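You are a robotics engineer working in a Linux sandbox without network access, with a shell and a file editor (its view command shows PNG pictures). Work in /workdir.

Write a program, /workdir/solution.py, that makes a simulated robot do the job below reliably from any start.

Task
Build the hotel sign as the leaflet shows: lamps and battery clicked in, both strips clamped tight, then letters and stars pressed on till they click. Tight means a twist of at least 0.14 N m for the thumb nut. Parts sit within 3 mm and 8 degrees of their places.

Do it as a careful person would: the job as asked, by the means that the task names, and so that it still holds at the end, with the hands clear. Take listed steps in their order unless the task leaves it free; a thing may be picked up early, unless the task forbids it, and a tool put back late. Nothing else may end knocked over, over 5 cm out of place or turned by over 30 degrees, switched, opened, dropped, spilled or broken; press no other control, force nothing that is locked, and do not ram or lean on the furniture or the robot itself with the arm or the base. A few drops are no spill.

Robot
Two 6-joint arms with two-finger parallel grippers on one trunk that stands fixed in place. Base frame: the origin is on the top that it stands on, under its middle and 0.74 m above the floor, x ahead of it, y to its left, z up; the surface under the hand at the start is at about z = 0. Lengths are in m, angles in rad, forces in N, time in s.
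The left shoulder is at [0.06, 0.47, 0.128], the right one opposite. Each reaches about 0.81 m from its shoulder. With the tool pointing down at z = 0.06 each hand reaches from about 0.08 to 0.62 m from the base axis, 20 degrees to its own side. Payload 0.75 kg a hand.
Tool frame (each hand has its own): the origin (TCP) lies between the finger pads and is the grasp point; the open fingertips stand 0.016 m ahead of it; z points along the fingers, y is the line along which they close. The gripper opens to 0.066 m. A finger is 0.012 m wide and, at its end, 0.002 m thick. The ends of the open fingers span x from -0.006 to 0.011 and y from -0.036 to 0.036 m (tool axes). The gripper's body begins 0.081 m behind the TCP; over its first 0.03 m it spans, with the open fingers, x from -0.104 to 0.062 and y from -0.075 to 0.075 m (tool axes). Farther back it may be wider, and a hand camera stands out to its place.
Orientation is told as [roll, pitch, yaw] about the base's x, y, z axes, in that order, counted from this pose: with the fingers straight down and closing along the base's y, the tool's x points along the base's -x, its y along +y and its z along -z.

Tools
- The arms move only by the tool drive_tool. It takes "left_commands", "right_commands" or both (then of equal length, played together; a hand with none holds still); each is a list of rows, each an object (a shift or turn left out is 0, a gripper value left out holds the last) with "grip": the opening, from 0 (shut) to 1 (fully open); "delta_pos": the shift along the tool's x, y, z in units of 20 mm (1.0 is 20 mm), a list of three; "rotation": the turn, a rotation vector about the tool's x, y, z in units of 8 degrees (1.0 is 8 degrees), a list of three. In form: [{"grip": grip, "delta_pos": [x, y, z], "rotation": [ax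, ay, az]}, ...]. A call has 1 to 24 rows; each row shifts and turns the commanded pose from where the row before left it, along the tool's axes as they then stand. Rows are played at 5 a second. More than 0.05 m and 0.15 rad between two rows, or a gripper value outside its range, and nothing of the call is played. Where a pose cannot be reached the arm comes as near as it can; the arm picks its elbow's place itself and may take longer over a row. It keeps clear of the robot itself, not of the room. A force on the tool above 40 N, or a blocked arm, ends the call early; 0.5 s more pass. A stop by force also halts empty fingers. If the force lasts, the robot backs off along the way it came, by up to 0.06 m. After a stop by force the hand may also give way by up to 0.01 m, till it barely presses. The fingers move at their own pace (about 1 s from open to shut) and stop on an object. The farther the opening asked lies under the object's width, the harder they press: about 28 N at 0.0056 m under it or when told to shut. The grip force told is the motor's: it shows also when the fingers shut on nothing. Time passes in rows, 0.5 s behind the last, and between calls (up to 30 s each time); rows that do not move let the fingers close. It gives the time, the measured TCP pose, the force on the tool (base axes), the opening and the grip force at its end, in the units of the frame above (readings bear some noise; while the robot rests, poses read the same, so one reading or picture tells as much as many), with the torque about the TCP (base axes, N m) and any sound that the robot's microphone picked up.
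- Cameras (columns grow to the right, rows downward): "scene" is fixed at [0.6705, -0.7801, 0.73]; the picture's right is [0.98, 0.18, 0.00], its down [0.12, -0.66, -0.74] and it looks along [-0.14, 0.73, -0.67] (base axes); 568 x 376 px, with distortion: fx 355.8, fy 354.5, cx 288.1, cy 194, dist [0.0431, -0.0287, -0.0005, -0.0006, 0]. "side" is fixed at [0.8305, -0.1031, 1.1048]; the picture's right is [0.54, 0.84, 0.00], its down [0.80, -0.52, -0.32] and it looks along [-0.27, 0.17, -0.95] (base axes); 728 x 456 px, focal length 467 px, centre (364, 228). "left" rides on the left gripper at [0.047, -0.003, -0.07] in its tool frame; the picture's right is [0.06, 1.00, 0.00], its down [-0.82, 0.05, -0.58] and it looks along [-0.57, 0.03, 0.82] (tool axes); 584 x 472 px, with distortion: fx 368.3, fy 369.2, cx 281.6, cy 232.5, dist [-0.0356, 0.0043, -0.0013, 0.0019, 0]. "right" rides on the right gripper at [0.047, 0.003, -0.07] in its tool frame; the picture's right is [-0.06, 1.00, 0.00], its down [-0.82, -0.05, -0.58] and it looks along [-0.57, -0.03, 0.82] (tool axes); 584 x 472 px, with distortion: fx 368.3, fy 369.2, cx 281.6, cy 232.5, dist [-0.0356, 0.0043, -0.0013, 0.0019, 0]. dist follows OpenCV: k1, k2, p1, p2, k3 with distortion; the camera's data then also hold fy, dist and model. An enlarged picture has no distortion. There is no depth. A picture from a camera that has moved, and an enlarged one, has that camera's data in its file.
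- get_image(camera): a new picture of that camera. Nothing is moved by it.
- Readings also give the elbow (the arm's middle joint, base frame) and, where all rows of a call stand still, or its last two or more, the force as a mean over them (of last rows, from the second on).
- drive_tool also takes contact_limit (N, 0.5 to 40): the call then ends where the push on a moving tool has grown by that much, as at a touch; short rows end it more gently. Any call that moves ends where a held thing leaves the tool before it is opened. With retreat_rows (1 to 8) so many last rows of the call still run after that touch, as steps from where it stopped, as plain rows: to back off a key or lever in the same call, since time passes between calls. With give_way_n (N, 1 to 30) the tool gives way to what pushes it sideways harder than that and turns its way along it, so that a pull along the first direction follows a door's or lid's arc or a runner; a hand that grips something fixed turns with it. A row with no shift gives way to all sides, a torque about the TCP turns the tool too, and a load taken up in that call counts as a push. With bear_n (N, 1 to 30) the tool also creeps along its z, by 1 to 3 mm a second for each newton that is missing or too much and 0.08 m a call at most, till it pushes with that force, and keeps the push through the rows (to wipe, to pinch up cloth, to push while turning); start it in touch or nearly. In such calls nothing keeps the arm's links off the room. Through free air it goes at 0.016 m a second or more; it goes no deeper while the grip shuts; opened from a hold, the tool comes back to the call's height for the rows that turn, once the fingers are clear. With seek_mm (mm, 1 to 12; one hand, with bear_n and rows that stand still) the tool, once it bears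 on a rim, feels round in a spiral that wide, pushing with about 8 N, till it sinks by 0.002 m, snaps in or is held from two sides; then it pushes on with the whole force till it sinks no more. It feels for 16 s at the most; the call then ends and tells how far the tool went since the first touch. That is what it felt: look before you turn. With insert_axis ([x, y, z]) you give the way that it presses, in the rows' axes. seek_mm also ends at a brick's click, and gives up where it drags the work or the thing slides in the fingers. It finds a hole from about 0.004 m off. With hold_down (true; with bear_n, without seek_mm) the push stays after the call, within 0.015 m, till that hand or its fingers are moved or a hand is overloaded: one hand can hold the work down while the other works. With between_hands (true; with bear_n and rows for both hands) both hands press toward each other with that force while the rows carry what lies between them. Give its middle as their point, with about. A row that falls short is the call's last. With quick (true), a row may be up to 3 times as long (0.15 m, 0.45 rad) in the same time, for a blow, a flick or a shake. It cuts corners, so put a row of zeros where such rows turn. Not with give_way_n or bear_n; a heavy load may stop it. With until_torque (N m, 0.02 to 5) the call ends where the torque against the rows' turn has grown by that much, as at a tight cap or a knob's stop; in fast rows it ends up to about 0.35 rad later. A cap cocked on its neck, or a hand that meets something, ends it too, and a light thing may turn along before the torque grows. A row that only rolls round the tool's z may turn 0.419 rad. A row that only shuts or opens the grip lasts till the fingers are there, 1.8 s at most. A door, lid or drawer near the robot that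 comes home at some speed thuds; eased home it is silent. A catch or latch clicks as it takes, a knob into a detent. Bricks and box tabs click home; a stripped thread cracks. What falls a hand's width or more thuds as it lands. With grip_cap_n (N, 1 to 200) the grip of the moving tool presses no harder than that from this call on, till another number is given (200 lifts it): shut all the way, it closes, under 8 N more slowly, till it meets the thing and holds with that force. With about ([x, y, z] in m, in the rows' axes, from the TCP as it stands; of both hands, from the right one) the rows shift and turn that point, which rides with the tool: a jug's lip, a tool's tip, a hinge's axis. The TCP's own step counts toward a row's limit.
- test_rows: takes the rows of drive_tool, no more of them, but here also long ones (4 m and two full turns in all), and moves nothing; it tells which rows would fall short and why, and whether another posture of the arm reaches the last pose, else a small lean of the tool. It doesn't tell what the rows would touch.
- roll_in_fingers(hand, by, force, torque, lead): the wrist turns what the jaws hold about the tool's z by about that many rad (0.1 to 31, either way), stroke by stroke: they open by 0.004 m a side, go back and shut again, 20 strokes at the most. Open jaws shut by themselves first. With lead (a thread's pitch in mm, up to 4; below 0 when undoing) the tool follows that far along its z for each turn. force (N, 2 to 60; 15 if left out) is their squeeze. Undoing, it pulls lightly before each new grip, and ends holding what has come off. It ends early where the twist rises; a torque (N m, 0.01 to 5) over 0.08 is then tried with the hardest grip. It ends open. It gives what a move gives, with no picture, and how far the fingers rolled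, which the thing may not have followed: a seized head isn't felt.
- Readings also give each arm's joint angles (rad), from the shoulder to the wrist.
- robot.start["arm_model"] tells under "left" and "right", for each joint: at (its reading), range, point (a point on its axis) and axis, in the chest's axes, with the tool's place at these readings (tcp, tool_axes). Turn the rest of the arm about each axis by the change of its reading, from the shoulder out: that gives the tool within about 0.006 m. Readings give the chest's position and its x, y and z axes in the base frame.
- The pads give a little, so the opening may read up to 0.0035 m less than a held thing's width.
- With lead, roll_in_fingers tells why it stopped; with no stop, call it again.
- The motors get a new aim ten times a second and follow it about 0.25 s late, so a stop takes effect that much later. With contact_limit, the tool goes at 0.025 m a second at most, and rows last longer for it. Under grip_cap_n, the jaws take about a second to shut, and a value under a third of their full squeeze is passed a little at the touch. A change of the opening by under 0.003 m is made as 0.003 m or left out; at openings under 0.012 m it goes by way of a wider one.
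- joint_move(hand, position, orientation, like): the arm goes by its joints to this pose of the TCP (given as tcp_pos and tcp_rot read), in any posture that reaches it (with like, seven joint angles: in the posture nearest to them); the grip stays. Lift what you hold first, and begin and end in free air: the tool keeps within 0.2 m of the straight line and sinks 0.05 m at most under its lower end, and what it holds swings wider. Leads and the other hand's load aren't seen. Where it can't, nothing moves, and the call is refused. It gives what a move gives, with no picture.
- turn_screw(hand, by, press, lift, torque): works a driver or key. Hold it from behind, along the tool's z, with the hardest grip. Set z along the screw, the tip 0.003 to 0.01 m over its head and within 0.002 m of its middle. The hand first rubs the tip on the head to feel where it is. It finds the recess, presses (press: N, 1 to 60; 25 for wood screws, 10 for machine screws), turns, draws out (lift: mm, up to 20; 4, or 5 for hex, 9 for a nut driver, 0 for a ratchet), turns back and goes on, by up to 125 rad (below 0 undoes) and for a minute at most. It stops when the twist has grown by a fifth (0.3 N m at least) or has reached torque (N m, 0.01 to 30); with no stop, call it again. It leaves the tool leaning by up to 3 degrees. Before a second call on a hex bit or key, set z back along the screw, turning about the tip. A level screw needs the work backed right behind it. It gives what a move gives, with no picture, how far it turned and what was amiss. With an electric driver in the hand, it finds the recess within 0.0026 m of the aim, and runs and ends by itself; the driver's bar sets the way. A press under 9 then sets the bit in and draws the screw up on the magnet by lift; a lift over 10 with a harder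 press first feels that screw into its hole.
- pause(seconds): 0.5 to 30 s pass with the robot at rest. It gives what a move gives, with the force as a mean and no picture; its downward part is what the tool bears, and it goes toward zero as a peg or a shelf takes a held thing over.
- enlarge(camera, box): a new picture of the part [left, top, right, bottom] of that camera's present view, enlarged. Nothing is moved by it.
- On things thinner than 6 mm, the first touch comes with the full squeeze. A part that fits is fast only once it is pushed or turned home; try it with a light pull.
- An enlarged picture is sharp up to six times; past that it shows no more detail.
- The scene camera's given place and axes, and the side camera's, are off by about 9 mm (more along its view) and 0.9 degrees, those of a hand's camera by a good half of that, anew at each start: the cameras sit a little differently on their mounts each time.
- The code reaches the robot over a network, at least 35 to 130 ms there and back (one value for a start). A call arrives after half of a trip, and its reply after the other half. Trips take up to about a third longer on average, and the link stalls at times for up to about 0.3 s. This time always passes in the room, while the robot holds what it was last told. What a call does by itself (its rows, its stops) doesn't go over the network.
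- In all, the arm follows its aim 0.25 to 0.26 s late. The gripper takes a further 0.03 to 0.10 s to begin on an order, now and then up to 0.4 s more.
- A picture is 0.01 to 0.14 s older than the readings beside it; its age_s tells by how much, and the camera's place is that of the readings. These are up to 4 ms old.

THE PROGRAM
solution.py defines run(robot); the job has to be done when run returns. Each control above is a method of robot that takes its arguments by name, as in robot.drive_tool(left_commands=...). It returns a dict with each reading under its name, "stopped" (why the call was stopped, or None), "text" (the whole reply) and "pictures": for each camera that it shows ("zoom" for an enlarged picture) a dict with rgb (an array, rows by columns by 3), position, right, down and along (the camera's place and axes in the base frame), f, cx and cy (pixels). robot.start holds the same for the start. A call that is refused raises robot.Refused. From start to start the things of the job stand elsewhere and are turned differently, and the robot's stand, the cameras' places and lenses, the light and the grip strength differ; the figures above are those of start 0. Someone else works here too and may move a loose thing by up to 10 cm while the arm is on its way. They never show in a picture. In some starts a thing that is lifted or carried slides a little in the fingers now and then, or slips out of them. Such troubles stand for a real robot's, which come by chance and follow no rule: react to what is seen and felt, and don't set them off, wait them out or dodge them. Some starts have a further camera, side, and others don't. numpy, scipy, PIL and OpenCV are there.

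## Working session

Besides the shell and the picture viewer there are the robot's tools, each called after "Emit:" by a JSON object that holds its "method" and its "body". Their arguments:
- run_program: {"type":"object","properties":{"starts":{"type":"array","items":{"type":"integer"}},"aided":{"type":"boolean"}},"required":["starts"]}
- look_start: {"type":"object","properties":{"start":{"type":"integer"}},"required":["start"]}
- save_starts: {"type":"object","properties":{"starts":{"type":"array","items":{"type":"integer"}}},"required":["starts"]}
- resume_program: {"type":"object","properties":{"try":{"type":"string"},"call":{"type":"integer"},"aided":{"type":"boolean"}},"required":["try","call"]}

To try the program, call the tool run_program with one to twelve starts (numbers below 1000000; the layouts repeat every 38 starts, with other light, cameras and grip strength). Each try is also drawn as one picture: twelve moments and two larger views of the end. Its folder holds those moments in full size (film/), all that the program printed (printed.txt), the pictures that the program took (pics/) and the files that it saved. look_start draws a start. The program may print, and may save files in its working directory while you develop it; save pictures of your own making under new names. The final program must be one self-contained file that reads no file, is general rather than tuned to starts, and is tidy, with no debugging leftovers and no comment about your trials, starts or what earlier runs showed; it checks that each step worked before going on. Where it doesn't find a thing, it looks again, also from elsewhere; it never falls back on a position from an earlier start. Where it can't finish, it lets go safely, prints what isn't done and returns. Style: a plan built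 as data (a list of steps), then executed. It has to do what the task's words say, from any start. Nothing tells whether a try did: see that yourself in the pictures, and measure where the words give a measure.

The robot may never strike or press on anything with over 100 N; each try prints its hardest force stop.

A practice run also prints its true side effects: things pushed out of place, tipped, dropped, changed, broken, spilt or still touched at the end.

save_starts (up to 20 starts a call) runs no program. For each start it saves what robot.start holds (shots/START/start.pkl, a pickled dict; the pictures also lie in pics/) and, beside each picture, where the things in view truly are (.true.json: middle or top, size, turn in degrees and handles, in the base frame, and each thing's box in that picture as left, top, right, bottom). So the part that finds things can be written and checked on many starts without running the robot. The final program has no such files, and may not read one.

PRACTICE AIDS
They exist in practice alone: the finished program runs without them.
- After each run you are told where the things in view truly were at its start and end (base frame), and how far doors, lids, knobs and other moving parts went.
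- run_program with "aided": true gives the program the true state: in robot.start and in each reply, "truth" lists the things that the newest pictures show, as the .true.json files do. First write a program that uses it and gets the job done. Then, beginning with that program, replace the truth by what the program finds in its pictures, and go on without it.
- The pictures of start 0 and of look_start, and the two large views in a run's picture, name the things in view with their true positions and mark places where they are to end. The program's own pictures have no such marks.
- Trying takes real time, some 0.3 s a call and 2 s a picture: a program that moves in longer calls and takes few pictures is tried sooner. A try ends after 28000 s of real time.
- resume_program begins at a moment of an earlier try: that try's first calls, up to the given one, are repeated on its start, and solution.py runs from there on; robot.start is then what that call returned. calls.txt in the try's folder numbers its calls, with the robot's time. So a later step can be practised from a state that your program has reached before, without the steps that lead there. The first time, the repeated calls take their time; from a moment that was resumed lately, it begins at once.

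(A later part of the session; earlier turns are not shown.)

```bash
cd /workdir && ls runs/021_start5 | head -20; grep -n "STEP" runs/021_start5/log.txt; awk '/STEP 12/,/STEP 14/' runs/021_start5/log.txt | cut -c1-230 | head -150
```

```text
calls.txt
film
film.png
log.txt
pics
printed.txt
solution.py
step01.pkl
step02.pkl
step03.pkl
step04.pkl
step05.pkl
step06.pkl
step07.pkl
step08.pkl
step09.pkl
step10.pkl
step11.pkl
step12.pkl
step13.pkl
1:STEP 0 look round call 0 t 0.0 cpu 1 MB 114
39:STEP 1 set the case within reach call 38 t 49.0 cpu 28 MB 213
91:STEP 2 click in a lamp call 93 t 117.2 cpu 38 MB 239
128:STEP 3 click in a lamp call 126 t 148.7 cpu 41 MB 239
159:STEP 4 click in a lamp call 153 t 176.7 cpu 43 MB 239
223:STEP 5 click in a lamp call 213 t 230.7 cpu 50 MB 239
253:STEP 6 set the case within reach call 239 t 257.5 cpu 52 MB 239
337:STEP 7 click in the battery call 331 t 360.2 cpu 68 MB 245
425:STEP 8 lay on the letter strip call 406 t 439.1 cpu 74 MB 245
454:STEP 9 lay on the star strip call 432 t 471.5 cpu 78 MB 245
515:STEP 10 lay on a clamp bar call 487 t 523.8 cpu 87 MB 245
605:STEP 11 lay on a clamp bar call 572 t 602.8 cpu 101 MB 245
640:STEP 12 put on a thumb nut call 604 t 633.2 cpu 106 MB 245
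700:STEP 13 tighten that nut call 657 t 696.3 cpu 111 MB 245
1342:STEP 14 put on a thumb nut call 1290 t 1451.8 cpu 144 MB 245
1390:STEP 15 tighten that nut call 1333 t 1501.3 cpu 147 MB 245
1660:STEP 16 set the case within reach call 1602 t 1834.7 cpu 163 MB 245
STEP 12 put on a thumb nut call 604 t 633.2 cpu 106 MB 245
  route nut [ 646 -281    3   22    1] ('right', 'lean', 21, 'open', 37, 'tip', [1, -1, 5], 'elbow 0.87')
     r jump #605 t 635.3 tip [ 627.1 -278.3   90.1] dq [-269   32  -56 -201 -295  -42] lag [ -2  -5 -16  -3  -6  -5] F [-12.   -5.2   0.1] Mz -0.05 w 65.9 0.0  
  thing 0.96 [ 645.9 -280.1    7.    22.6    0.2] change [ 0.4  0.5  3.9 -0.2 -0.3  0.1] v201
     r glide #607 t 636.5 tip [ 645.9 -279.3   38.3] dq [-12 116 -34 -14 -80   0] lag [-6 -8 -9  2 -9 -6] F [-11.5  -3.5   0. ] Mz -0.05 w 65.9 0.1  
  thing 0.95 [ 646.4 -279.5    6.1   22.5    0. ] change [ 0.7  0.4 -0.9 -0.1 -0.1 -0.1] v202
     r grip #609 t 637.8 tip [ 648.2 -280.4   38. ] dq [-4  2 -1  2 -9  0] lag [ -2 -10  -8   0   0  -6] F [-6.6 -2.1  1.2] Mz -0.04 w 36.7 0.1  
     r glide #610 t 638.9 tip [ 648.1 -280.6   11.1] dq [  0  30  36 -10 -63  15] lag [ 4 -9  7 -4 -9  9] F [1.9 1.1 2.8] Mz -0.03 w 36.7 0.0  
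     r grip #611 t 640.0 tip [ 648.3 -278.7    9.9] dq [ 4  2  2 -6 -7  4] lag [  0 -11   5   2  -2   5] F [1.9 1.  5.5] Mz 0.0 w 20.9 30.2  
     r glide #612 t 641.4 tip [ 634.7 -277.5   69.7] dq [  12 -103  -17   13  129  -16] lag [  2 -54   2   2   3  -1] F [12.3  5.5 -1.9] Mz 0.02 w 20.9 29.6  
  load 0.96 K [ 1.1 -0.2 19.1] v203
  onward 4.2 ([375, -7, 0, 120, 0], 'REST', 'lean', 20, 'elbow 1.19') tip [ 1.2 -0.8  4.3] firm [0.]
!!! REFUSED joint_move it found no way there; nothing moved
     r jump #615 t 650.4 tip [377.  -22.3  70.7] dq [ 469 -173  291  480  -50 4857] lag [  3 -50   6   2  -3   7] F [ 7.2  9.2 -2.4] Mz 0.0 w 20.9 30.1  
     r glide #616 t 651.8 tip [375.1  -7.   16. ] dq [  23   94   33   20 -143  -15] lag [ 2 -3 -1  5 -5 -5] F [1.7 0.1 3. ] Mz 0.04 w 20.9 30.2  
     r glide #617 t 653.2 tip [374.7  -6.5   3.7] dq [  0  19  11  11 -28 -14] lag [ 3 -3 -1  1 -3 -1] F [-0.1  0.3  3.1] Mz 0.06 w 20.9 29.3  
     r grip #618 t 654.2 tip [375.2  -6.2   2.8] dq [ 0  2  0  0 -4  0] lag [ 3 -5 -1  1  1 -1] F [1.  0.4 3.3] Mz 0.07 w 36.7 0.0  
     r glide #619 t 655.6 tip [373.  -21.2  75.4] dq [ -17 -134  -25  -26  161   31] lag [ -4 -46 -12  -3   1   5] F [-1.1  1.1 -4.5] Mz -0.01 w 36.7 0.1  
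  route nut [375  -8   0 120   0] ('left', 'lean', 0, 'open', 37, 'tip', [0, 0, 4], 'elbow 0.57')
     r jump #620 t 658.5 tip [ 372.  -448.7  220.7] dq [ -798  -650   349  -267   557 -2537] lag [ -4 -27   0   0   5  -8] F [7.8 0.9 1.4] Mz 0.01 w 36.7 0.1  
     l jump #621 t 660.6 tip [376.1  -6.2  85.5] dq [ -909  1067 -1189    -3   124 -1216] lag [ -2 -17   0  -1  -8  -4] F [-11.2  16.2  -4.1] Mz -0.06 w 65.9 0.1  
  thing 0.88 [374.2  -5.4  -1.1 120.2   0.6] change [ 2.3 -0.3 -1.1 -0.6 -0.2  0.3] v204
     l glide #623 t 662.0 tip [373.1  -4.   21.4] dq [  -6   -4  222   10 -197   -9] lag [ -1 -15  -8   1   4  -6] F [ 5.3 -6.8  2.8] Mz -0.03 w 65.9 0.1  
  thing 0.88 [373.7  -7.5  -1.4 118.2   0.5] change [-1.6  1.5 -0.3  0.1  0.4 -2. ] v205
     l grip #625 t 663.3 tip [373.1  -3.9  20.8] dq [ 0  0  2  0 -2  0] lag [ -1 -15 -10   1   6  -6] F [ 4.5 -5.8  1.5] Mz -0.01 w 36.7 0.0  
     l glide #626 t 664.3 tip [373.4  -6.2   0.4] dq [ -1   6  57  -2 -80  30] lag [-3 -3 -8 -3  2  2] F [ 2.5 -3.4  3.3] Mz 0.03 w 36.7 0.2  
     l inch #627 t 665.3 tip [373.5  -8.2   6. ] dq [  0   0 -19  -5  15   0] lag [  0 -26  -6   0  -3   2] F [-0.9  0.6 -1.1] Mz 0.02 w 36.7 0.1  
     l grip #628 t 666.5 tip [374.3  -9.4   6. ] dq [ 0  0  0  0 -7  0] lag [  0 -26  -6   0   4   2] F [ 4.4 -6.   1.5] Mz -0.01 w 20.5 30.1  
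     l glide #629 t 667.9 tip [373.8  -8.7  71.1] dq [   0   -6 -206    0  220    2] lag [  0 -12  -6   0   1   2] F [-10.9  16.   -3.6] Mz 0.03 w 20.5 29.8  
  load 0.92 K [ 3.2  0.4 25.7] v206
  onward 2.6 ([300, 418, 0, 0, 0], 'REST', 'lean', -5, 'elbow 2.22') tip [ 0.5  1.6 10.1] firm [inf]
     l jump #631 t 671.2 tip [304.2 422.1  87.2] dq [  841 -1167  1700   -84  -495  2935] lag [  3 -23   1  -4  -2   4] F [ 7.3 -1.7  1.5] Mz -0.05 w 20.5 29.8  
     l glide #632 t 672.4 tip [301.3 419.4  21.5] dq [ -12  132  129  -15 -262   20] lag [-1  3  1 -6 -2  1] F [0.6 0.1 4.2] Mz 0.0 w 20.5 30.3  
     l glide #633 t 673.7 tip [301.9 419.3  10. ] dq [  0  33  14  -4 -47   5] lag [ 3  4  2 -6  0  2] F [ 1.2 -0.2  4.2] Mz -0.05 w 20.5 30.2  
     l grip #634 t 674.7 tip [300.3 419.6   7.9] dq [0 7 2 0 0 0] lag [ 3 -3  0 -6  0  2] F [-1.2 -0.1  1.8] Mz 0.02 w 36.7 0.1  
     l glide #635 t 676.1 tip [301.8 423.1  79.3] dq [  14 -178 -110   18  265  -16] lag [ -1 -23 -18   1   9  -6] F [ 0.5  0.1 -6.2] Mz 0.03 w 36.7 0.1  
  route nut [300 418   0   0   0] ('left', 'lean', 8, 'open', 37, 'tip', [0, 0, 5], 'elbow 2.28')
     l jump #636 t 677.6 tip [298.7 412.4  80.9] dq [-224  -36   35  230  -38 -335] lag [ -7 -23   4   8  -1  -5] F [ 7.6 -2.4  0.4] Mz 0.02 w 36.7 0.1  
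     l grip #637 t 678.8 tip [298.7 413.   81.1] dq [-7 -2  2 12  0 -5] lag [  0 -21   2  -4  -1   0] F [ 5.3 -1.5 -0.3] Mz -0.02 w 65.5 0.0  
  thing 0.92 [302.9 421.    0.    0.9   0.1] change [3.2 3.  0.  0.1 0.1 1.1] v207
     l glide #639 t 680.0 tip [302.3 420.5  33.3] dq [  35  113   83   21 -191  -21] lag [ 8  6  0  0 -6 -1] F [ 0.1 -0.5  3.4] Mz 0.04 w 65.5 0.2  
  thing 0.91 [302.9 420.   -0.3   1.9   0.2] change [-0.  -1.  -0.3 -0.2  0.2  1. ] v208
     l grip #641 t 681.5 tip [302.  421.3  31.9] dq [ 2  4  2  2 -3 -2] lag [ 6  2 -2 -2 -3  1] F [ 0.5 -0.9  3.8] Mz 0.03 w 36.7 0.0  
     l glide #642 t 682.5 tip [303.2 420.8   3.5] dq [   2   87   33   17 -115  -49] lag [ 3  1  2 -3 -3  5] F [ 1.1 -0.9  4.4] Mz 0.01 w 36.7 0.1  
     l grip #643 t 683.6 tip [302.9 420.7   2.6] dq [ 0  2  2  0 -4 -2] lag [ 3 -1  0 -3  1  7] F [ 2.8 -1.5  4.5] Mz 0.05 w 20.5 29.6  
     l glide #644 t 685.0 tip [300.4 417.   78.4] dq [ -16 -204 -112  -45  294   51] lag [-10 -23 -17   0  10  -4] F [ 0.3  0.6 -6.2] Mz -0.04 w 20.5 29.8  
  load 0.78 K [ 2.1  0.4 21.2] v209
  onward 0.1 ([466, 111, 35, -89, 0], 'SEAT', 'lean', 3, 'elbow 0.91') tip [0.5 1.6 5.8] firm [0.]
     l jump #646 t 687.6 tip [466.2 113.9 118.6] dq [ -379   920 -1405  -134   462  1272] lag [ -2  -7 -17  -4   6   5] F [-11.1   9.7  -4.3] Mz -0.02 w 20.2 29.8  
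  sight 0.80 rel [-2.9 -1.4 78.9  0.4 -0.2  0.4] K [ 2.   0.3 21.1] case 0.81 [469.5 -19.5  -0.  -88.7   0.2] v210
     l glide #648 t 689.5 tip [467.1 111.3  68.2] dq [  -2   43   96    0 -122    6] lag [-1 -6  1 -4 -6  1] F [ 3.6 -2.2  3.1] Mz 0.03 w 20.2 30.1  
  sight 0.83 rel [-1.4 -0.5 27.2 -0.2  0.8 -0.1] K [ 2.   0.3 21.1] case 0.91 [469.2 -20.2  -0.  -88.7   0.1] v211
     l glide #650 t 690.8 tip [467.7 110.1  58.6] dq [  0   0  32  -4 -44   0] lag [ 4 -6  2 -5 -4  1] F [ 2.8 -3.4  3.4] Mz 0.02 w 20.2 30.6  
  sight 0.83 rel [-0.5 -0.5 17.2  0.1  0.4 -0.2] K [ 2.   0.3 21.1] case 0.90 [469.5 -20.7   0.1 -88.7   0.1] v212
     l inch #652 t 692.3 tip [467.2 109.8  46.3] dq [  0  -2  44  -3 -54   0] lag [  0 -19  -3  -2  -1   0] F [ 5.3 -4.2  3.2] Mz -0.02 w 20.2 30.4  
  sight 0.74 rel [-0.  -0.8  6.   0.2  0.  -0.2] K [ 2.   0.3 21. ] case 0.88 [469.3 -20.6  -0.1 -88.8   0. ] v213
     l grip #654 t 693.9 tip [467.4 109.7  46.3] dq [ 0  0  1  0 -2  0] lag [  0 -19  -4  -2   1   0] F [ 5.6 -4.5  2.2] Mz -0.01 w 36.0 0.0  
     l glide #655 t 694.9 tip [466.9 110.2  71. ] dq [  0 -14 -59   0  82   3] lag [  0 -48 -10  -2   2   1] F [-0.6  1.2 -4.9] Mz -0.01 w 36.0 0.1  
     l grip #656 t 696.3 tip [466.9 110.2  72.4] dq [ 0  0 -5  0  6  0] lag [  0 -48  -5  -2  -4   1] F [-0.1  0.6 -4.6] Mz -0.06 w 65.9 0.0  
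  KEPT nut [-131.     0.    39.5    0.     0. ] v214
STEP 13 tighten that nut call 657 t 696.3 cpu 111 MB 245
     l jump #658 t 702.1 tip [467.6 107.7 105.5] dq [    6    44  -191   -11   190 -5711] lag [  2  -5 -14  -2   3   0] F [-12.5  10.7  -4. ] Mz -0.02 w 65.9 0.0  
  nut height 3.4 miss [  1.3  -0.3 -65.8] case 0.76 [469.7 -19.9  -0.2 -88.8   0.1] v215
     l glide #660 t 704.0 tip [468.9 106.5  63.4] dq [   0   30   84    0 -105   -1] lag [ 3 -4  5 -2 -3 -6] F [ 1.9 -2.7  4.2] Mz -0.04 w 32.0 0.1  
  nut height 3.5 miss [ -0.3   0.6 -24.4] case 0.82 [469.4 -20.2  -0.  -88.9   0. ] v216
     l glide #662 t 705.8 tip [468.5 107.1  37.5] dq [  0  17  56   0 -70   0] lag [ 4 -6  2 -2 -3 -6] F [ 1.5 -1.6  2.8] Mz -0.03 w 32.0 0.1  
  nut height 3.9 miss [-0.2  0.3  1.1] case 0.84 [469.  -20.2  -0.2 -88.9   0.2] v217
     l grip #664 t 708.1 tip [468.8 107.1  35.3] dq [ 1  2  5 -2 -7 -6] lag [ 3 -8 -3  0  4  0] F [ 2.1 -2.5  4.6] Mz 0.01 w 21.2 8.0  
     l roll #665 t 712.1 tip [470.8 110.   35.3] dq [   2    0    0   -1    2 5598] lag [ 1 -8 -3  1  2  9] F [ 2.4 -3.2  7.7] Mz 0.04 w 20.5 6.6  
     l roll #666 t 713.3 tip [470.4 108.9  35.3] dq [-2  0  0  0 -2  1] lag [ 3 -8 -3  1  4 -1] F [ 1.9 -2.   6.4] Mz 0.02 w 20.5 6.8  
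     l grip #667 t 714.2 tip [468.5 106.4  35.3] dq [-5  0  0 -2 -1  0] lag [ 8 -8 -3  3  5 -1] F [ 1.1 -2.9  6. ] Mz -0.02 w 31.3 0.1  
     l roll #668 t 717.4 tip [469.6 110.   34.5] dq [    4     3    -3    31   -11 -4201] lag [  0 -24  -4   0   0   0] F [ 5.3 -4.  -3.5] Mz -1.5 w 53.6 24.9 stopped in row 13 (left hand): the arm was blocked (hand on something o
   case 0.09 None err [-0.4  0.2 -0.2  1.2  1.3  2.9] v218
!!! TROUBLE in over_nut the case can't be made out v219
     l grip #670 t 719.1 tip [467.9 109.4  34.5] dq [  1   0   0 -10   5 -35] lag [ -1 -24  -4  10  -5  35] F [ 1.8 -1.5 -0.5] Mz -0.04 w 65.9 0.0  
     l glide #671 t 720.2 tip [466.1 111.1  70.4] dq [  0 -20 -84   0 119 -29] lag [ -1 -49 -16  10   0  34] F [-1.5  1.  -5. ] Mz 0.01 w 65.9 0.0  
     l jump #672 t 722.3 tip [372.3 449.2 220.8] dq [ 653 -878  785  -16   80 1695] lag [  3 -28   3  -1   2   7] F [8.5 0.  2.9] Mz 0.03 w 65.9 0.1  
     r jump #673 t 723.9 tip [ 438.  -110.1  134.5] dq [ 676  704 -689   45  -82 -334] lag [  3  -8  -8   2 -13  -5] F [-8.4 -6.7 -2.7] Mz 0.01 w 36.7 0.1  
     r grip #674 t 725.1 tip [ 440.8 -107.5  134.3] dq [  0   2  -2   0 -16  -2] lag [  3 -10  -6   2   3  -3] F [0.3 0.  1.7] Mz 0.0 w 65.9 0.1  
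   case 0.17 [529.8 229.8  -0.2  70.2   0.2] err [ 0.2 -0.2 -0.  -0.   1.6  3.6] v220
     r jump #676 t 731.0 tip [ 372.6 -448.7  220.5] dq [-676 -699  688  -54   91  318] lag [ -3 -30   3   0   4   5] F [7.6 0.6 2.3] Mz 0.02 w 65.9 0.1  
     l jump #677 t 733.0 tip [466.6 115.5 183.4] dq [-836  604 -588  484 -207 1680] lag [-2 -9 -9  5 -8  7] F [-7.6  9.3 -2.7] Mz 0.09 w 65.9 0.1  
  find {'E': 1, 'star': 1} star 0.99/0.87 [479 184  26  -1  12]
  shots v221
     l jump #679 t 735.1 tip [469.4 112.5 160.1] dq [  0   8  68  13 -82 -38] lag [-2 -6  5  4 -8 -1] F [ 1.3 -2.6  3.9] Mz 0.11 w 65.9 0.2  
  find {'E': 1} 
  shots v222
     l jump #681 t 736.5 tip [458.8  60.2 149.1] dq [  25  190 -361 -291  193  389] lag [  4  -4 -19  -6   7   6] F [-10.5  12.   -5.4] Mz 0.0 w 65.9 0.0  
  find {'E': 1} 
  shots v223
     l jump #683 t 738.3 tip [423.4 180.4 142.4] dq [ -28 -349  665  323 -158 -675] lag [ -4 -44   9   8  -9  -9] F [ 6.7 -8.9  1. ] Mz 0.13 w 65.9 0.1  
  find {'E': 1} 
  shots v224
     l jump #685 t 739.8 tip [514.5  64.4 152.3] dq [  -4  274 -400   82 -234  446] lag [ -2  -4 -17   5  -9   5] F [-8.1  9.9 -1.9] Mz 0.12 w 65.9 0.1  
  find {'E': 1} 
  shots v225
     l jump #687 t 741.0 tip [543.8 177.  138.7] dq [ 206  -69   88 -150   97   28] lag [  4 -48   6  -2   2   4] F [10.3 -7.6 -0.4] Mz -0.09 w 65.9 0.0  
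  find {'E': 1} 
  shots v226
     l jump #689 t 742.5 tip [374.3  82.4 125.7] dq [-192   -4  -51 -456  322  -73] lag [ -2 -18 -18  -6   7  -5] F [-5.5  6.7 -3.9] Mz 0.0 w 65.9 0.1  
  find {'E': 1} 
  shots v227
     l jump #691 t 747.0 tip [485.8 102.8 104.9] dq [  189   299  -459    -3   151 -4780] lag [  4  -9 -14  -3   2  -4] F [-8.9  7.1 -1.3] Mz 0.01 w 65.9 0.1  
  nut height 4.0 miss [  3.   -0.2 -67.6] case 0.78 [530.  229.7   0.1  70.3   0.6] v228
     l glide #693 t 748.9 tip [485.8 102.   61.7] dq [   1   10  129   -2 -134   -2] lag [ 4 -2 -8 -1  2 -4] F [ 1.9 -3.2  2.7] Mz -0.03 w 32.0 0.1  
  nut height 2.9 miss [  1.   -0.3 -22.4] case 0.75 [529.  229.2   0.3  70.3   0.3] v229
     l glide #695 t 750.7 tip [486.  102.3  36.6] dq [  0  14  56   0 -70   0] lag [-3 -7  2  7 -4 -6] F [ 3.2 -2.5  3.5] Mz 0.0 w 32.0 0.0  
  nut height 3.3 miss [ 0.7 -0.2  2.4] case 0.71 [529.1 229.1   0.2  70.1   0.2] v230
     l inch #697 t 752.4 tip [485.6 104.6  36.5] dq [ 0  0  0  7  7 -4] lag [  0 -25 -15   1   1  -2] F [-0.8  1.6 -2. ] Mz -0.02 w 32.0 0.0  
  nut height 3.3 miss [ 0.9 -1.9  2.3] case 0.71 [529.2 229.5   0.2  70.1   0.2] v231
     l inch #699 t 754.1 tip [486.9 102.9  38.6] dq [ 0  0 -7 -2 -2 -1] lag [  0 -25 -16  -5   3   0] F [-1.8  1.8 -0.8] Mz 0.0 w 32.0 0.1  
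  nut height 3.0 miss [-0.2 -0.2  0. ] case 0.72 [529.3 229.4   0.   70.1   0.2] v232
     l grip #701 t 756.3 tip [486.5 103.   38.2] dq [ 0  0  2 -1 -1 -2] lag [  0 -25 -18  -4   4   2] F [-0.4  0.7 -0.7] Mz -0.01 w 21.2 8.4  
     l roll #702 t 760.3 tip [488.2 104.5  39.4] dq [   0    0   -4   -2    3 5599] lag [  0 -25 -14  -2   1   6] F [-4.   3.7 -0.3] Mz 0.01 w 21.2 7.9  
     l roll #703 t 761.5 tip [488.2 104.5  39.4] dq [0 0 0 0 0 0] lag [  0 -25 -14  -2   1   0] F [-8.1  6.4 -0.6] Mz 0.01 w 21.2 7.9  
     l grip #704 t 762.5 tip [488.6 104.2  40. ] dq [ 0  0 -2  0  0  0] lag [  0 -25 -12  -2   1   0] F [-8.1  7.4 -4. ] Mz -0.02 w 32.0 0.1  
     l roll #705 t 766.3 tip [488.5 100.5  41.5] dq [   -1     0    -5     2    -5 -5592] lag [  1 -25  -7  -4   6  -2] F [ 3.4 -3.   0.6] Mz -0.02 w 32.0 0.1  
  nut height 1.6 miss [-2.   1.5 -1.8] case 0.74 [528.6 229.    0.3  70.3   0.1] v233
     l inch #707 t 768.1 tip [484.3 103.5  35.6] dq [ 0  0 18 -2  2  0] lag [  0 -25 -10  -2   9  -2] F [10.5 -9.4  2.5] Mz -0.01 w 32.0 0.0  
  nut height 1.9 miss [ 1.7 -1.3  3.2] case 0.72 [528.5 228.9   0.1  70.2   0.1] v234
     l inch #709 t 769.8 tip [487.2 101.1  43.7] dq [  0  -2 -23   0  10   0] lag [  0 -23  -7  -2   2  -2] F [-11.    9.1  -3.3] Mz 0.02 w 32.0 0.0  
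  nut height 1.7 miss [-1.   1.3 -4.6] case 0.74 [528.3 229.2   0.1  70.3   0.1] v235
     l inch #711 t 771.4 tip [485.6 102.3  36.7] dq [  0   2  19   0 -14   0] lag [  0 -27  -1   3   0  -2] F [ 9.  -6.6  2. ] Mz 0.01 w 32.0 0.1  
     l grip #712 t 773.0 tip [486.7 103.   36.7] dq [ 1  0  0  3 -2  0] lag [ -1 -27  -1   0   2  -2] F [ 1.  -0.8  0.2] Mz -0.02 w 20.9 7.9  
     l roll #713 t 777.0 tip [485.5 105.3  35.7] dq [  -3   -3    9    0    2 5595] lag [  2 -24 -10   0   0   3] F [-0.9  0.1  1.5] Mz 0.03 w 20.9 7.1  
     l roll #714 t 778.2 tip [485.5 105.3  35.7] dq [0 0 0 0 0 0] lag [  2 -24 -10   0   0   0] F [-4.7  2.7  0.1] Mz 0.03 w 20.9 6.3  
     l grip #715 t 779.1 tip [485.5 105.3  35.7] dq [0 0 0 0 0 2] lag [  2 -24 -10   0   0  -2] F [-2.3  1.2 -1.1] Mz 0.01 w 31.7 0.1  
     l roll #716 t 782.9 tip [486.4 103.1  36.9] dq [    2     0    -4     2    -5 -5592] lag [  0 -24  -6  -2   5  -7] F [ 3.2 -3.1  0.7] Mz -0.03 w 31.7 0.1  
  nut height 1.0 miss [-1.6 -0.   1.8] case 0.72 [527.9 229.5   0.   69.9   0.1] v236
     l inch #718 t 784.5 tip [483.9 102.6  39.2] dq [ 0  0 -7 -9 16 -5] lag [  0 -25 -15  -2   8  -1] F [-7.8  7.3 -3.6] Mz 0.0 w 31.7 0.1  
  nut height 0.4 miss [ 0.7  0.1 -0.6] case 0.73 [527.6 229.2  -0.2  69.9   0.1] v237
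     l grip #720 t 786.8 tip [485.  103.   40.9] dq [ 1  0 -5  2  3  0] lag [ -1 -25 -10  -4   5  -1] F [-3.2  3.3 -1.4] Mz -0.01 w 20.9 7.4  
     l roll #721 t 790.5 tip [483.8 104.8  39.7] dq [  -3    0    4   -2    5 5590] lag [  2 -25 -14  -2   0   8] F [-0.1  0.2  0.7] Mz 0.04 w 20.5 7.4  
     l roll #722 t 791.7 tip [483.8 104.8  39.7] dq [0 0 0 0 0 0] lag [  2 -25 -14  -2   0   0] F [-2.9  2.2  0.4] Mz 0.0 w 20.9 7.6  
     l grip #723 t 792.7 tip [483.8 104.8  39.7] dq [0 0 0 0 0 0] lag [  2 -25 -14  -2   0   0] F [-3.9  2.9 -1.2] Mz -0.02 w 31.7 0.0  
     l roll #724 t 796.5 tip [484.3 102.   43.9] dq [    2     0   -14    -1     6 -5581] lag [  0 -25   0  -1  -6 -11] F [-2.1  1.4 -0.1] Mz -0.01 w 31.7 0.1  
  nut height -0.1 miss [-2.1  1.5 -5.7] case 0.75 [526.4 229.7  -0.2  69.5   0. ] v238
     l inch #726 t 798.1 tip [482.3 103.3  36.1] dq [  0   0  28  -2 -21  -2] lag [  0 -25   1   1  -1  -5] F [ 9.5 -9.5  7.2] Mz 0.0 w 31.7 0.1  
  nut height 0.1 miss [0.2 0.3 3.2] case 0.72 [526.5 229.7   0.1  69.4   0. ] v239
     l inch #728 t 799.8 tip [481.5 104.   39. ] dq [ 0 -2 -7  0 14  0] lag [  0 -23 -13   5   4  -5] F [-7.9  6.1 -2.3] Mz 0.04 w 31.7 0.2  
  nut height 0.1 miss [ 0.7 -0.4  0.2] case 0.74 [526.  229.9  -0.   69.5   0.1] v240
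     l grip #730 t 801.4 tip [482.3 104.6  40. ] dq [ 0  0 -4  5  3  0] lag [  0 -23  -9   0   1  -5] F [-8.2  7.  -1.2] Mz 0.03 w 20.2 29.7  
     l roll #731 t 802.6 tip [482.1 104.7  38.9] dq [ 0  2  0  0  0 40] lag [  0 -25  -9   0   1   2] F [ 3.7 -3.2  1.4] Mz 0.08 w 20.2 29.9  
     l roll #732 t 803.8 tip [482.5 104.7  38.9] dq [ 0  0  0  2 -2 38] lag [  0 -25  -9  -2   3   4] F [ 3.6 -2.9  1.8] Mz 0.01 w 20.2 30.3  
     l roll #733 t 805.0 tip [482.2 104.2  40. ] dq [ 0 -2  0 -2  0 41] lag [  0 -23  -9   0   3   1] F [ 2.  -1.9  1.1] Mz 0.0 w 20.2 29.8  
     l roll #734 t 806.1 tip [482.3 104.   40. ] dq [ 0  0  0  0 -1 38] lag [  0 -23  -9   0   4   4] F [10.2 -8.   6.1] Mz 0.06 w 20.2 29.8  
     l roll #735 t 807.3 tip [481.5 103.9  39.4] dq [ 0  0  2 -2  0 44] lag [  0 -23 -11   2   4  -2] F [-3.2  3.2  0. ] Mz 0.03 w 20.2 29.7  
     l roll #736 t 808.5 tip [481.9 104.5  39.4] dq [ 0  0  0  4  0 34] lag [  0 -23 -11  -2   4   8] F [-3.6  3.7  0. ] Mz 0.03 w 20.2 29.7  
     l roll #737 t 809.7 tip [481.8 103.8  40. ] dq [ 0  0 -2 -2  0 42] lag [  0 -23  -9   0   4   0] F [-0.1  0.5 -0. ] Mz 0.03 w 20.2 29.4  
     l roll #738 t 810.9 tip [482.  104.2  40. ] dq [ 1  0  0  0  0 42] lag [ -1 -23  -9   0   4   0] F [-2.9  2.4 -0.1] Mz 0.05 w 20.2 29.6  
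```

```bash
cd /workdir && sed -n '1390,1660p' runs/021_start5/log.txt | grep -v "l roll.*dq \[ *-\?[0-9] *-\?[0-9] *-\?[0-9] *-\?[0-9] *-\?[0-9] *[345][0-9]\]" | cut -c1-175 | tail -75; cat runs/021_start5/printed.txt | tail -20
```

```text
     l grip #1448 t 1654.9 tip [578.  354.8  39.3] dq [ 2  0 -2  0  0  0] lag [ -2 -27 -10  -4   1  -2] F [-7.   1.9 -1.2] Mz -0.03 w 20.5 30.0  
     l roll #1489 t 1703.5 tip [573.6 352.7  39.3] dq [0 0 0 0 0 2] lag [ -2 -27 -10  -2   6  -2] F [ 2.2  0.5 -0.2] Mz 0.06 w 20.2 30.4  
     l grip #1490 t 1704.5 tip [572.3 351.5  39.3] dq [-2  0  0 -2  5 -2] lag [  0 -27 -10   0   1   0] F [-3.2  0.9 -2.3] Mz 0.0 w 32.0 0.1  
     l roll #1491 t 1706.3 tip [577.7 352.9  39.9] dq [    0     0    -2     0     2 -1501] lag [  0 -27  -8   0  -1  -3] F [-3.3  0.7 -1.4] Mz 0.01 w 32.0 0.2  
  nut height -1.6 miss [ 0.1  0.5 -1.7] case 0.71 [517.9 237.4   0.   64.4   0.3] v298
     l grip #1493 t 1708.2 tip [578.3 353.3  40.8] dq [ 0  0 -2  2  0  0] lag [  0 -27  -6  -2  -1  -3] F [-2.   0.4 -0.7] Mz -0.03 w 20.9 30.1  
     l roll #1526 t 1747.3 tip [574.  351.6  41.1] dq [ 0  0  0  0  0 29] lag [  0 -27  -5  -2  -3  13] F [ 4.7 -0.2  0.5] Mz 0.14 w 20.9 29.8  
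     l roll #1527 t 1748.5 tip [573.9 351.6  41.1] dq [ 0  0  0  0  0 28] lag [  0 -27  -5  -2  -3  14] F [ 4.  -0.2  0.3] Mz 0.13 w 20.9 30.2  
     l roll #1529 t 1750.8 tip [573.8 352.1  41.1] dq [ 0  0  0  2  0 28] lag [  0 -27  -5  -4  -3  14] F [-2.9  0.9  0.1] Mz 0.16 w 20.9 29.9  
     l roll #1531 t 1753.2 tip [574.  352.2  41.1] dq [ 0  0  0  0  0 26] lag [ -2 -27  -5   0  -1  16] F [-4.8  1.6 -0. ] Mz 0.18 w 20.9 29.7  
     l roll #1532 t 1754.4 tip [574.  352.7  41.1] dq [ 0  0  0  2  0 26] lag [ -2 -27  -5  -2  -1  16] F [ 3.9 -0.4 -0.1] Mz 0.18 w 20.9 30.0  
     l roll #1533 t 1755.5 tip [573.7 351.7  41.1] dq [-2  0  0  0  0 25] lag [  0 -27  -5  -2  -1  17] F [ 5.1 -0.6 -0. ] Mz 0.2 w 20.9 29.7  
     l roll #1534 t 1756.7 tip [573.9 352.7  41.1] dq [2 0 0 0 0 1] lag [ -2 -27  -5  -2  -1  -1] F [10.3 -1.9  3.5] Mz -0.05 w 20.9 29.4  
     l grip #1535 t 1757.7 tip [573.9 352.1  40.8] dq [-2  0  1  2 -2  0] lag [  0 -27  -6  -4   1  -1] F [ 8.9 -1.5  1.5] Mz -0.02 w 32.0 0.0  
     l roll #1536 t 1759.5 tip [578.3 353.3  40.8] dq [    0     0     0    -2     2 -1399] lag [  0 -27  -6  -2  -1  -5] F [-1.4  0.9 -1.5] Mz 0.01 w 32.0 0.1  
  nut height -1.8 miss [-0.3  0.2 -2. ] case 0.72 [517.7 237.6  -0.   64.2   0.3] v299
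     l inch #1538 t 1761.1 tip [577.9 353.5  36.8] dq [  0   0  14   0 -17  -2] lag [  0 -27  -4  -1   2  -3] F [ 9.9 -1.6  1.4] Mz 0.01 w 32.0 0.0  
  nut height -2.0 miss [ 0. -0.  2.] case 0.71 [517.6 237.6   0.   64.2   0.2] v300
     l grip #1540 t 1762.7 tip [578.  353.9  37.4] dq [ 0 -1  0  2  0  0] lag [  0 -26  -4  -3   2  -3] F [ 4.9 -0.2  0.3] Mz -0.01 w 20.9 29.8  
     l roll #1541 t 1763.9 tip [577.9 353.9  37.4] dq [ 0  0  0  0  0 24] lag [  0 -26  -4  -3   2  18] F [ 1.9 -0.2 -0.1] Mz 0.2 w 20.9 29.8  
     l roll #1542 t 1765.1 tip [577.4 353.9  37.4] dq [ 0  0  0  0  2 28] lag [  0 -26  -4  -3   0  14] F [-5.4  1.3 -0.1] Mz 0.2 w 20.9 30.0  
     l roll #1543 t 1766.2 tip [577.4 353.8  37.4] dq [ 0  0  0  0  0 25] lag [  0 -26  -4  -3   0  17] F [ 7.8 -1.3  0.9] Mz 0.22 w 20.9 29.8  
     l roll #1544 t 1767.4 tip [577.3 353.7  37.4] dq [ 0  0  0  0  0 24] lag [  0 -26  -4  -3   0  18] F [ 7.4 -1.4  1.4] Mz 0.28 w 20.9 30.1  
     l roll #1545 t 1768.6 tip [576.7 353.8  36.8] dq [ 0  0  2  0  0 21] lag [  0 -26  -6  -3   0  21] F [ 6.9 -1.3  1.3] Mz 0.26 w 20.9 30.1  
     l roll #1546 t 1769.8 tip [577.  353.6  37.4] dq [ 0  0 -2  0  1 24] lag [  0 -26  -4  -3  -1  18] F [-5.9  2.   0.1] Mz 0.26 w 20.9 30.0  
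     l roll #1547 t 1771.0 tip [576.9 353.6  37.4] dq [ 0  0  0  0  0 20] lag [  0 -26  -4  -3  -1  22] F [ 5.3 -1.1  0.1] Mz 0.3 w 20.9 29.7  
     l roll #1548 t 1772.1 tip [576.3 353.6  36.8] dq [ 0  0  2  0  0 21] lag [  0 -26  -6  -3  -1  21] F [ 7.5 -1.6  1.4] Mz 0.28 w 20.9 29.7  
     l roll #1549 t 1773.3 tip [576.5 353.5  36.8] dq [ 0  0  0  0 -1 19] lag [  0 -26  -6  -3   0  23] F [ 7.8 -1.4  1.7] Mz 0.29 w 20.9 29.3  
     l roll #1550 t 1774.5 tip [576.4 353.5  36.8] dq [ 0  0  0  0  0 21] lag [  0 -26  -6  -3   0  21] F [ 7.8 -1.4  1.4] Mz 0.31 w 20.9 29.7  
     l roll #1551 t 1775.7 tip [576.4 353.4  37.3] dq [ 0 -2  2  0 -2 19] lag [  0 -24  -8  -3   2  23] F [ 7.4 -1.7  2. ] Mz 0.32 w 20.9 30.2  
     l roll #1552 t 1776.9 tip [575.9 353.4  37.3] dq [ 0  0  0  0  2 24] lag [  0 -24  -8  -3   0  18] F [-5.5  1.7  0.1] Mz 0.28 w 20.9 30.1  
     l roll #1553 t 1778.0 tip [576.  353.3  36.8] dq [ 0  2 -2  0  1 20] lag [  0 -26  -6  -3  -1  22] F [-2.5  1.   0.2] Mz 0.3 w 20.9 30.5  
     l roll #1554 t 1779.2 tip [576.  353.3  36.8] dq [ 0  0  0  0  0 21] lag [  0 -26  -6  -3  -1  21] F [-2.7  0.8  0.1] Mz 0.28 w 20.9 30.2  
     l roll #1555 t 1780.4 tip [576.2 353.8  36.8] dq [ 2  0  0 -2 -1 29] lag [ -2 -26  -6  -1   0  13] F [ 2.6 -0.2 -0.3] Mz 0.23 w 20.9 30.0  
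     l roll #1556 t 1781.6 tip [576.1 353.7  36.8] dq [ 0  0  0  0  0 25] lag [ -2 -26  -6  -1   0  17] F [ 0.3 -0.1 -0.1] Mz 0.21 w 20.9 29.7  
     l roll #1557 t 1782.8 tip [576.1 353.7  36.8] dq [ 0  0  0  0  0 26] lag [ -2 -26  -6  -1   0  16] F [ 0.2  0.  -0. ] Mz 0.14 w 20.9 29.8  
     l roll #1558 t 1783.9 tip [576.  353.6  36.8] dq [ 0  0  0  0  0 28] lag [ -2 -26  -6  -1   0  14] F [ 0.1 -0.1  0.1] Mz 0.23 w 20.9 30.2  
     l roll #1559 t 1785.1 tip [575.9 353.5  36.8] dq [ 0  0  0  0  0 28] lag [ -2 -26  -6  -1   0  14] F [ 0.2 -0.2  0.3] Mz 0.21 w 20.9 29.6  
     l roll #1560 t 1786.3 tip [575.4 353.6  37.3] dq [ 0 -2  2  0  0 29] lag [ -2 -24  -8  -1   0  13] F [ 7.1 -1.8  1.1] Mz 0.17 w 20.5 29.8  
     l roll #1565 t 1792.2 tip [575.3 353.2  37.3] dq [ 0  0  0  0  0 25] lag [ -2 -24  -8  -1   2  17] F [ 5.7 -1.4  2.9] Mz 0.26 w 20.2 30.2  
     l roll #1566 t 1793.4 tip [575.2 353.2  37.3] dq [ 0  0  0  0  0 21] lag [ -2 -24  -8  -1   2  21] F [-4.8  1.2  0.1] Mz 0.31 w 20.2 29.7  
     l roll #1567 t 1794.6 tip [574.7 353.2  37.3] dq [ 0  0  0  0  2 19] lag [ -2 -24  -8  -1   0  23] F [-7.4  1.9 -0.1] Mz 0.32 w 20.2 29.7  
     l roll #1568 t 1795.8 tip [575.  353.1  37.3] dq [ 0  0  0  0 -2 17] lag [ -2 -24  -8  -1   2  25] F [ 8.6 -1.9  3.2] Mz 0.31 w 20.2 30.6  
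     l roll #1569 t 1796.9 tip [575.  353.1  37.3] dq [ 0  0  0  0  0 19] lag [ -2 -24  -8  -1   2  23] F [ 5.8 -1.4  1. ] Mz 0.36 w 20.2 30.6  
     l roll #1570 t 1798.1 tip [574.8 352.7  37.3] dq [ 0  0  0 -2  0 18] lag [ -2 -24  -8   1   2  24] F [-4.2  0.8  0.1] Mz 0.37 w 20.2 29.5  
     l roll #1571 t 1799.3 tip [574.7 352.6  37.3] dq [ 0  0  0  0  0 17] lag [ -2 -24  -8   1   2  25] F [ 7.5 -2.2  2.8] Mz 0.34 w 20.2 29.6  
     l roll #1572 t 1800.5 tip [574.7 352.6  37.3] dq [ 0  0  0  0  0 18] lag [ -2 -24  -8   1   2  24] F [-4.4  0.8  0.2] Mz 0.34 w 20.2 29.6  
     l roll #1573 t 1801.7 tip [575.  352.5  37.3] dq [ 0  0  0  0 -2 16] lag [ -2 -24  -8   1   4  26] F [ 6.9 -1.5  3.2] Mz 0.37 w 20.2 30.4  
     l roll #1574 t 1802.8 tip [574.1 352.5  37.3] dq [ 0  0  0 -1  4 17] lag [ -2 -24  -8   2   0  25] F [-10.4   1.9  -1. ] Mz 0.38 w 20.2 29.7  
     l roll #1575 t 1804.0 tip [574.4 352.4  37.3] dq [ 0  0  0  0 -2 14] lag [ -2 -24  -8   2   2  28] F [ 2.1 -0.9 -0.1] Mz 0.38 w 20.2 30.3  
     l roll #1576 t 1805.2 tip [574.5 352.3  37.8] dq [ 0  0 -2  0  2 16] lag [ -2 -24  -6   2   0  26] F [-10.7   2.4  -0.8] Mz 0.38 w 20.2 30.0  
     l roll #1577 t 1806.4 tip [574.9 352.2  37.9] dq [ 0  0  0  0 -2 14] lag [ -2 -24  -6   2   2  28] F [ 2.4 -0.7 -0.1] Mz 0.39 w 20.2 30.8  
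     l roll #1578 t 1807.6 tip [574.7 351.8  37.9] dq [ 0  0  0 -2  0 15] lag [ -2 -24  -6   4   2  27] F [ 8.2 -2.1  3.2] Mz 0.39 w 20.2 29.9  
     l roll #1579 t 1808.7 tip [574.5 351.8  37.3] dq [ 0  0  2  0 -2 14] lag [ -2 -24  -8   4   4  28] F [ 7.1 -2.   1.9] Mz 0.35 w 20.2 30.1  
     l roll #1580 t 1809.9 tip [574.1 351.9  37.3] dq [ 0  0  0  0  2 16] lag [ -2 -24  -8   4   2  26] F [-5.9  1.   0.1] Mz 0.41 w 20.2 29.9  
     l roll #1581 t 1811.1 tip [574.1 351.9  37.3] dq [0 0 0 0 0 2] lag [ -2 -24  -8   4   2  -2] F [ 9.7 -1.9  4.6] Mz 0.1 w 20.2 30.1  
     l grip #1582 t 1812.1 tip [573.8 350.9  37.3] dq [-2  0  0  0  0  0] lag [  0 -24  -8   4   2  -2] F [-0.   0.2 -0.1] Mz 0.0 w 32.4 0.0  
     l roll #1583 t 1813.7 tip [576.4 353.4  37.3] dq [   0    0    0    3    2 -878] lag [  0 -24  -8   1   0 -10] F [ 2.2 -0.1 -0.1] Mz -0.04 w 32.4 0.0  
  nut height -1.9 miss [-0.3  0.7  1.5] case 0.71 [516.3 238.1  -0.1  64.4   0.1] v301
     l inch #1585 t 1815.3 tip [576.5 353.8  39.1] dq [ 0  0 -6  2  8  0] lag [  0 -27 -17   5   8  -8] F [-7.5  0.6 -2.7] Mz 0.02 w 32.4 0.1  
  nut height -2.2 miss [-0.   0.4 -0.1] case 0.71 [516.6 238.2   0.   64.4   0.1] v302
     l grip #1587 t 1817.1 tip [576.5 354.3  40.4] dq [ 0 -2 -1  2  2  0] lag [  0 -25 -16   3   6  -8] F [-7.5  1.3 -1.6] Mz 0.0 w 20.5 30.2  
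     l roll #1591 t 1821.8 tip [576.1 354.5  39.9] dq [ 0  0 -2  1  1 28] lag [  0 -27 -14   0   3  14] F [-9.1  1.2 -2.2] Mz 0.22 w 20.2 30.1  
     l roll #1592 t 1823.0 tip [576.2 353.9  39.9] dq [-1  0  0  0 -1 19] lag [  1 -27 -14   0   4  23] F [ 2.3 -1.2 -0.1] Mz 0.34 w 20.2 30.1  
     l roll #1593 t 1824.2 tip [576.1 353.9  39.9] dq [ 0  0  0  0  0 16] lag [  1 -27 -14   0   4  26] F [-4.7  0.5 -0.4] Mz 0.42 w 20.2 29.7  
     l roll #1594 t 1825.4 tip [576.4 353.7  40.5] dq [ 0  0 -2  0  1 14] lag [  1 -27 -12   0   3  28] F [-5.1  0.6 -0.7] Mz 0.42 w 20.2 30.6  
     l roll #1595 t 1826.6 tip [576.  353.8  40.5] dq [ 0  0  0  0  2 14] lag [  1 -27 -12   0   1  28] F [-10.5   1.3  -2.2] Mz 0.44 w 20.2 30.1  
     l roll #1596 t 1827.8 tip [576.2 353.7  40.8] dq [ 0  0 -1  0  0 16] lag [  1 -27 -11   0   1  26] F [-10.8   1.6  -1.8] Mz 0.45 w 20.2 29.5  
     l roll #1597 t 1829.0 tip [576.3 353.6  41.4] dq [ 0  0 -2  0  2 14] lag [  1 -27  -9   0  -1  28] F [-8.   0.4 -0.9] Mz 0.4 w 20.2 30.0  
     l roll #1598 t 1830.1 tip [576.1 353.6  40.3] dq [ 0  2  0  0  0 13] lag [  1 -29  -9   0  -1  29] F [-0.  -0.7 -0. ] Mz 0.48 w 20.2 30.0  
     l roll #1599 t 1831.3 tip [576.1 353.6  40.3] dq [0 0 0 0 0 7] lag [  1 -29  -9   0  -1  35] F [-7.3  0.6 -0.9] Mz 0.47 w 20.2 30.0  
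     l roll #1600 t 1832.5 tip [576.6 353.5  40.9] dq [ 0  0 -2  0  0  0] lag [  1 -29  -7   0  -1   0] F [-6.9  1.4  0.1] Mz 0.04 w 20.2 30.0  
     l grip #1601 t 1833.5 tip [576.5 352.9  40.9] dq [ 0  0  0 -3  0  0] lag [  1 -29  -7   3  -1   0] F [-2.8  0.3 -2.6] Mz 0.02 w 36.4 0.0  
     l glide #1602 t 1834.7 tip [576.9 353.9  75.7] dq [  0 -20 -82   5 108   4] lag [  1 -53   3  -2  -9   0] F [-1.   0.8 -4.6] Mz 0.01 w 36.4 0.1  
STEP 16 set the case within reach call 1602 t 1834.7 cpu 163 MB 245
    if not perform(b,step,TRIES): print('FAILED at',k,step.title); log('FAILED'); return
           ~~~~~~~^^^^^^^^^^^^^^
  File "solution.py", line 2090, in perform
    step.skill(builder, *step.arguments)
    ~~~~~~~~~~^^^^^^^^^^^^^^^^^^^^^^^^^^
  File "solution.py", line 2153, in g
    try: r=f(s,*a,**k)
           ~^^^^^^^^^^
  File "solution.py", line 1972, in bring
    drag, urgency = self.case_drag(jobs, list(later), urgency), 0.0
                    ~~~~~~~~~~~~~~^^^^^^^^^^^^^^^^^^^^^^^^^^^^
  File "solution.py", line 2153, in g
    try: r=f(s,*a,**k)
           ~^^^^^^^^^^
  File "solution.py", line 1638, in case_drag
    for loss, grip, path in self.case_moves(jobs, later):
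                            ~~~~~~~~~~~~~~~^^^^^^^^^^^^^
  File "solution.py", line 1619, in case_moves
    cost = (spent[:, None, None, None] + cost).reshape(len(states), -1)
ValueError: cannot reshape array of size 0 into shape (0,newaxis)
```

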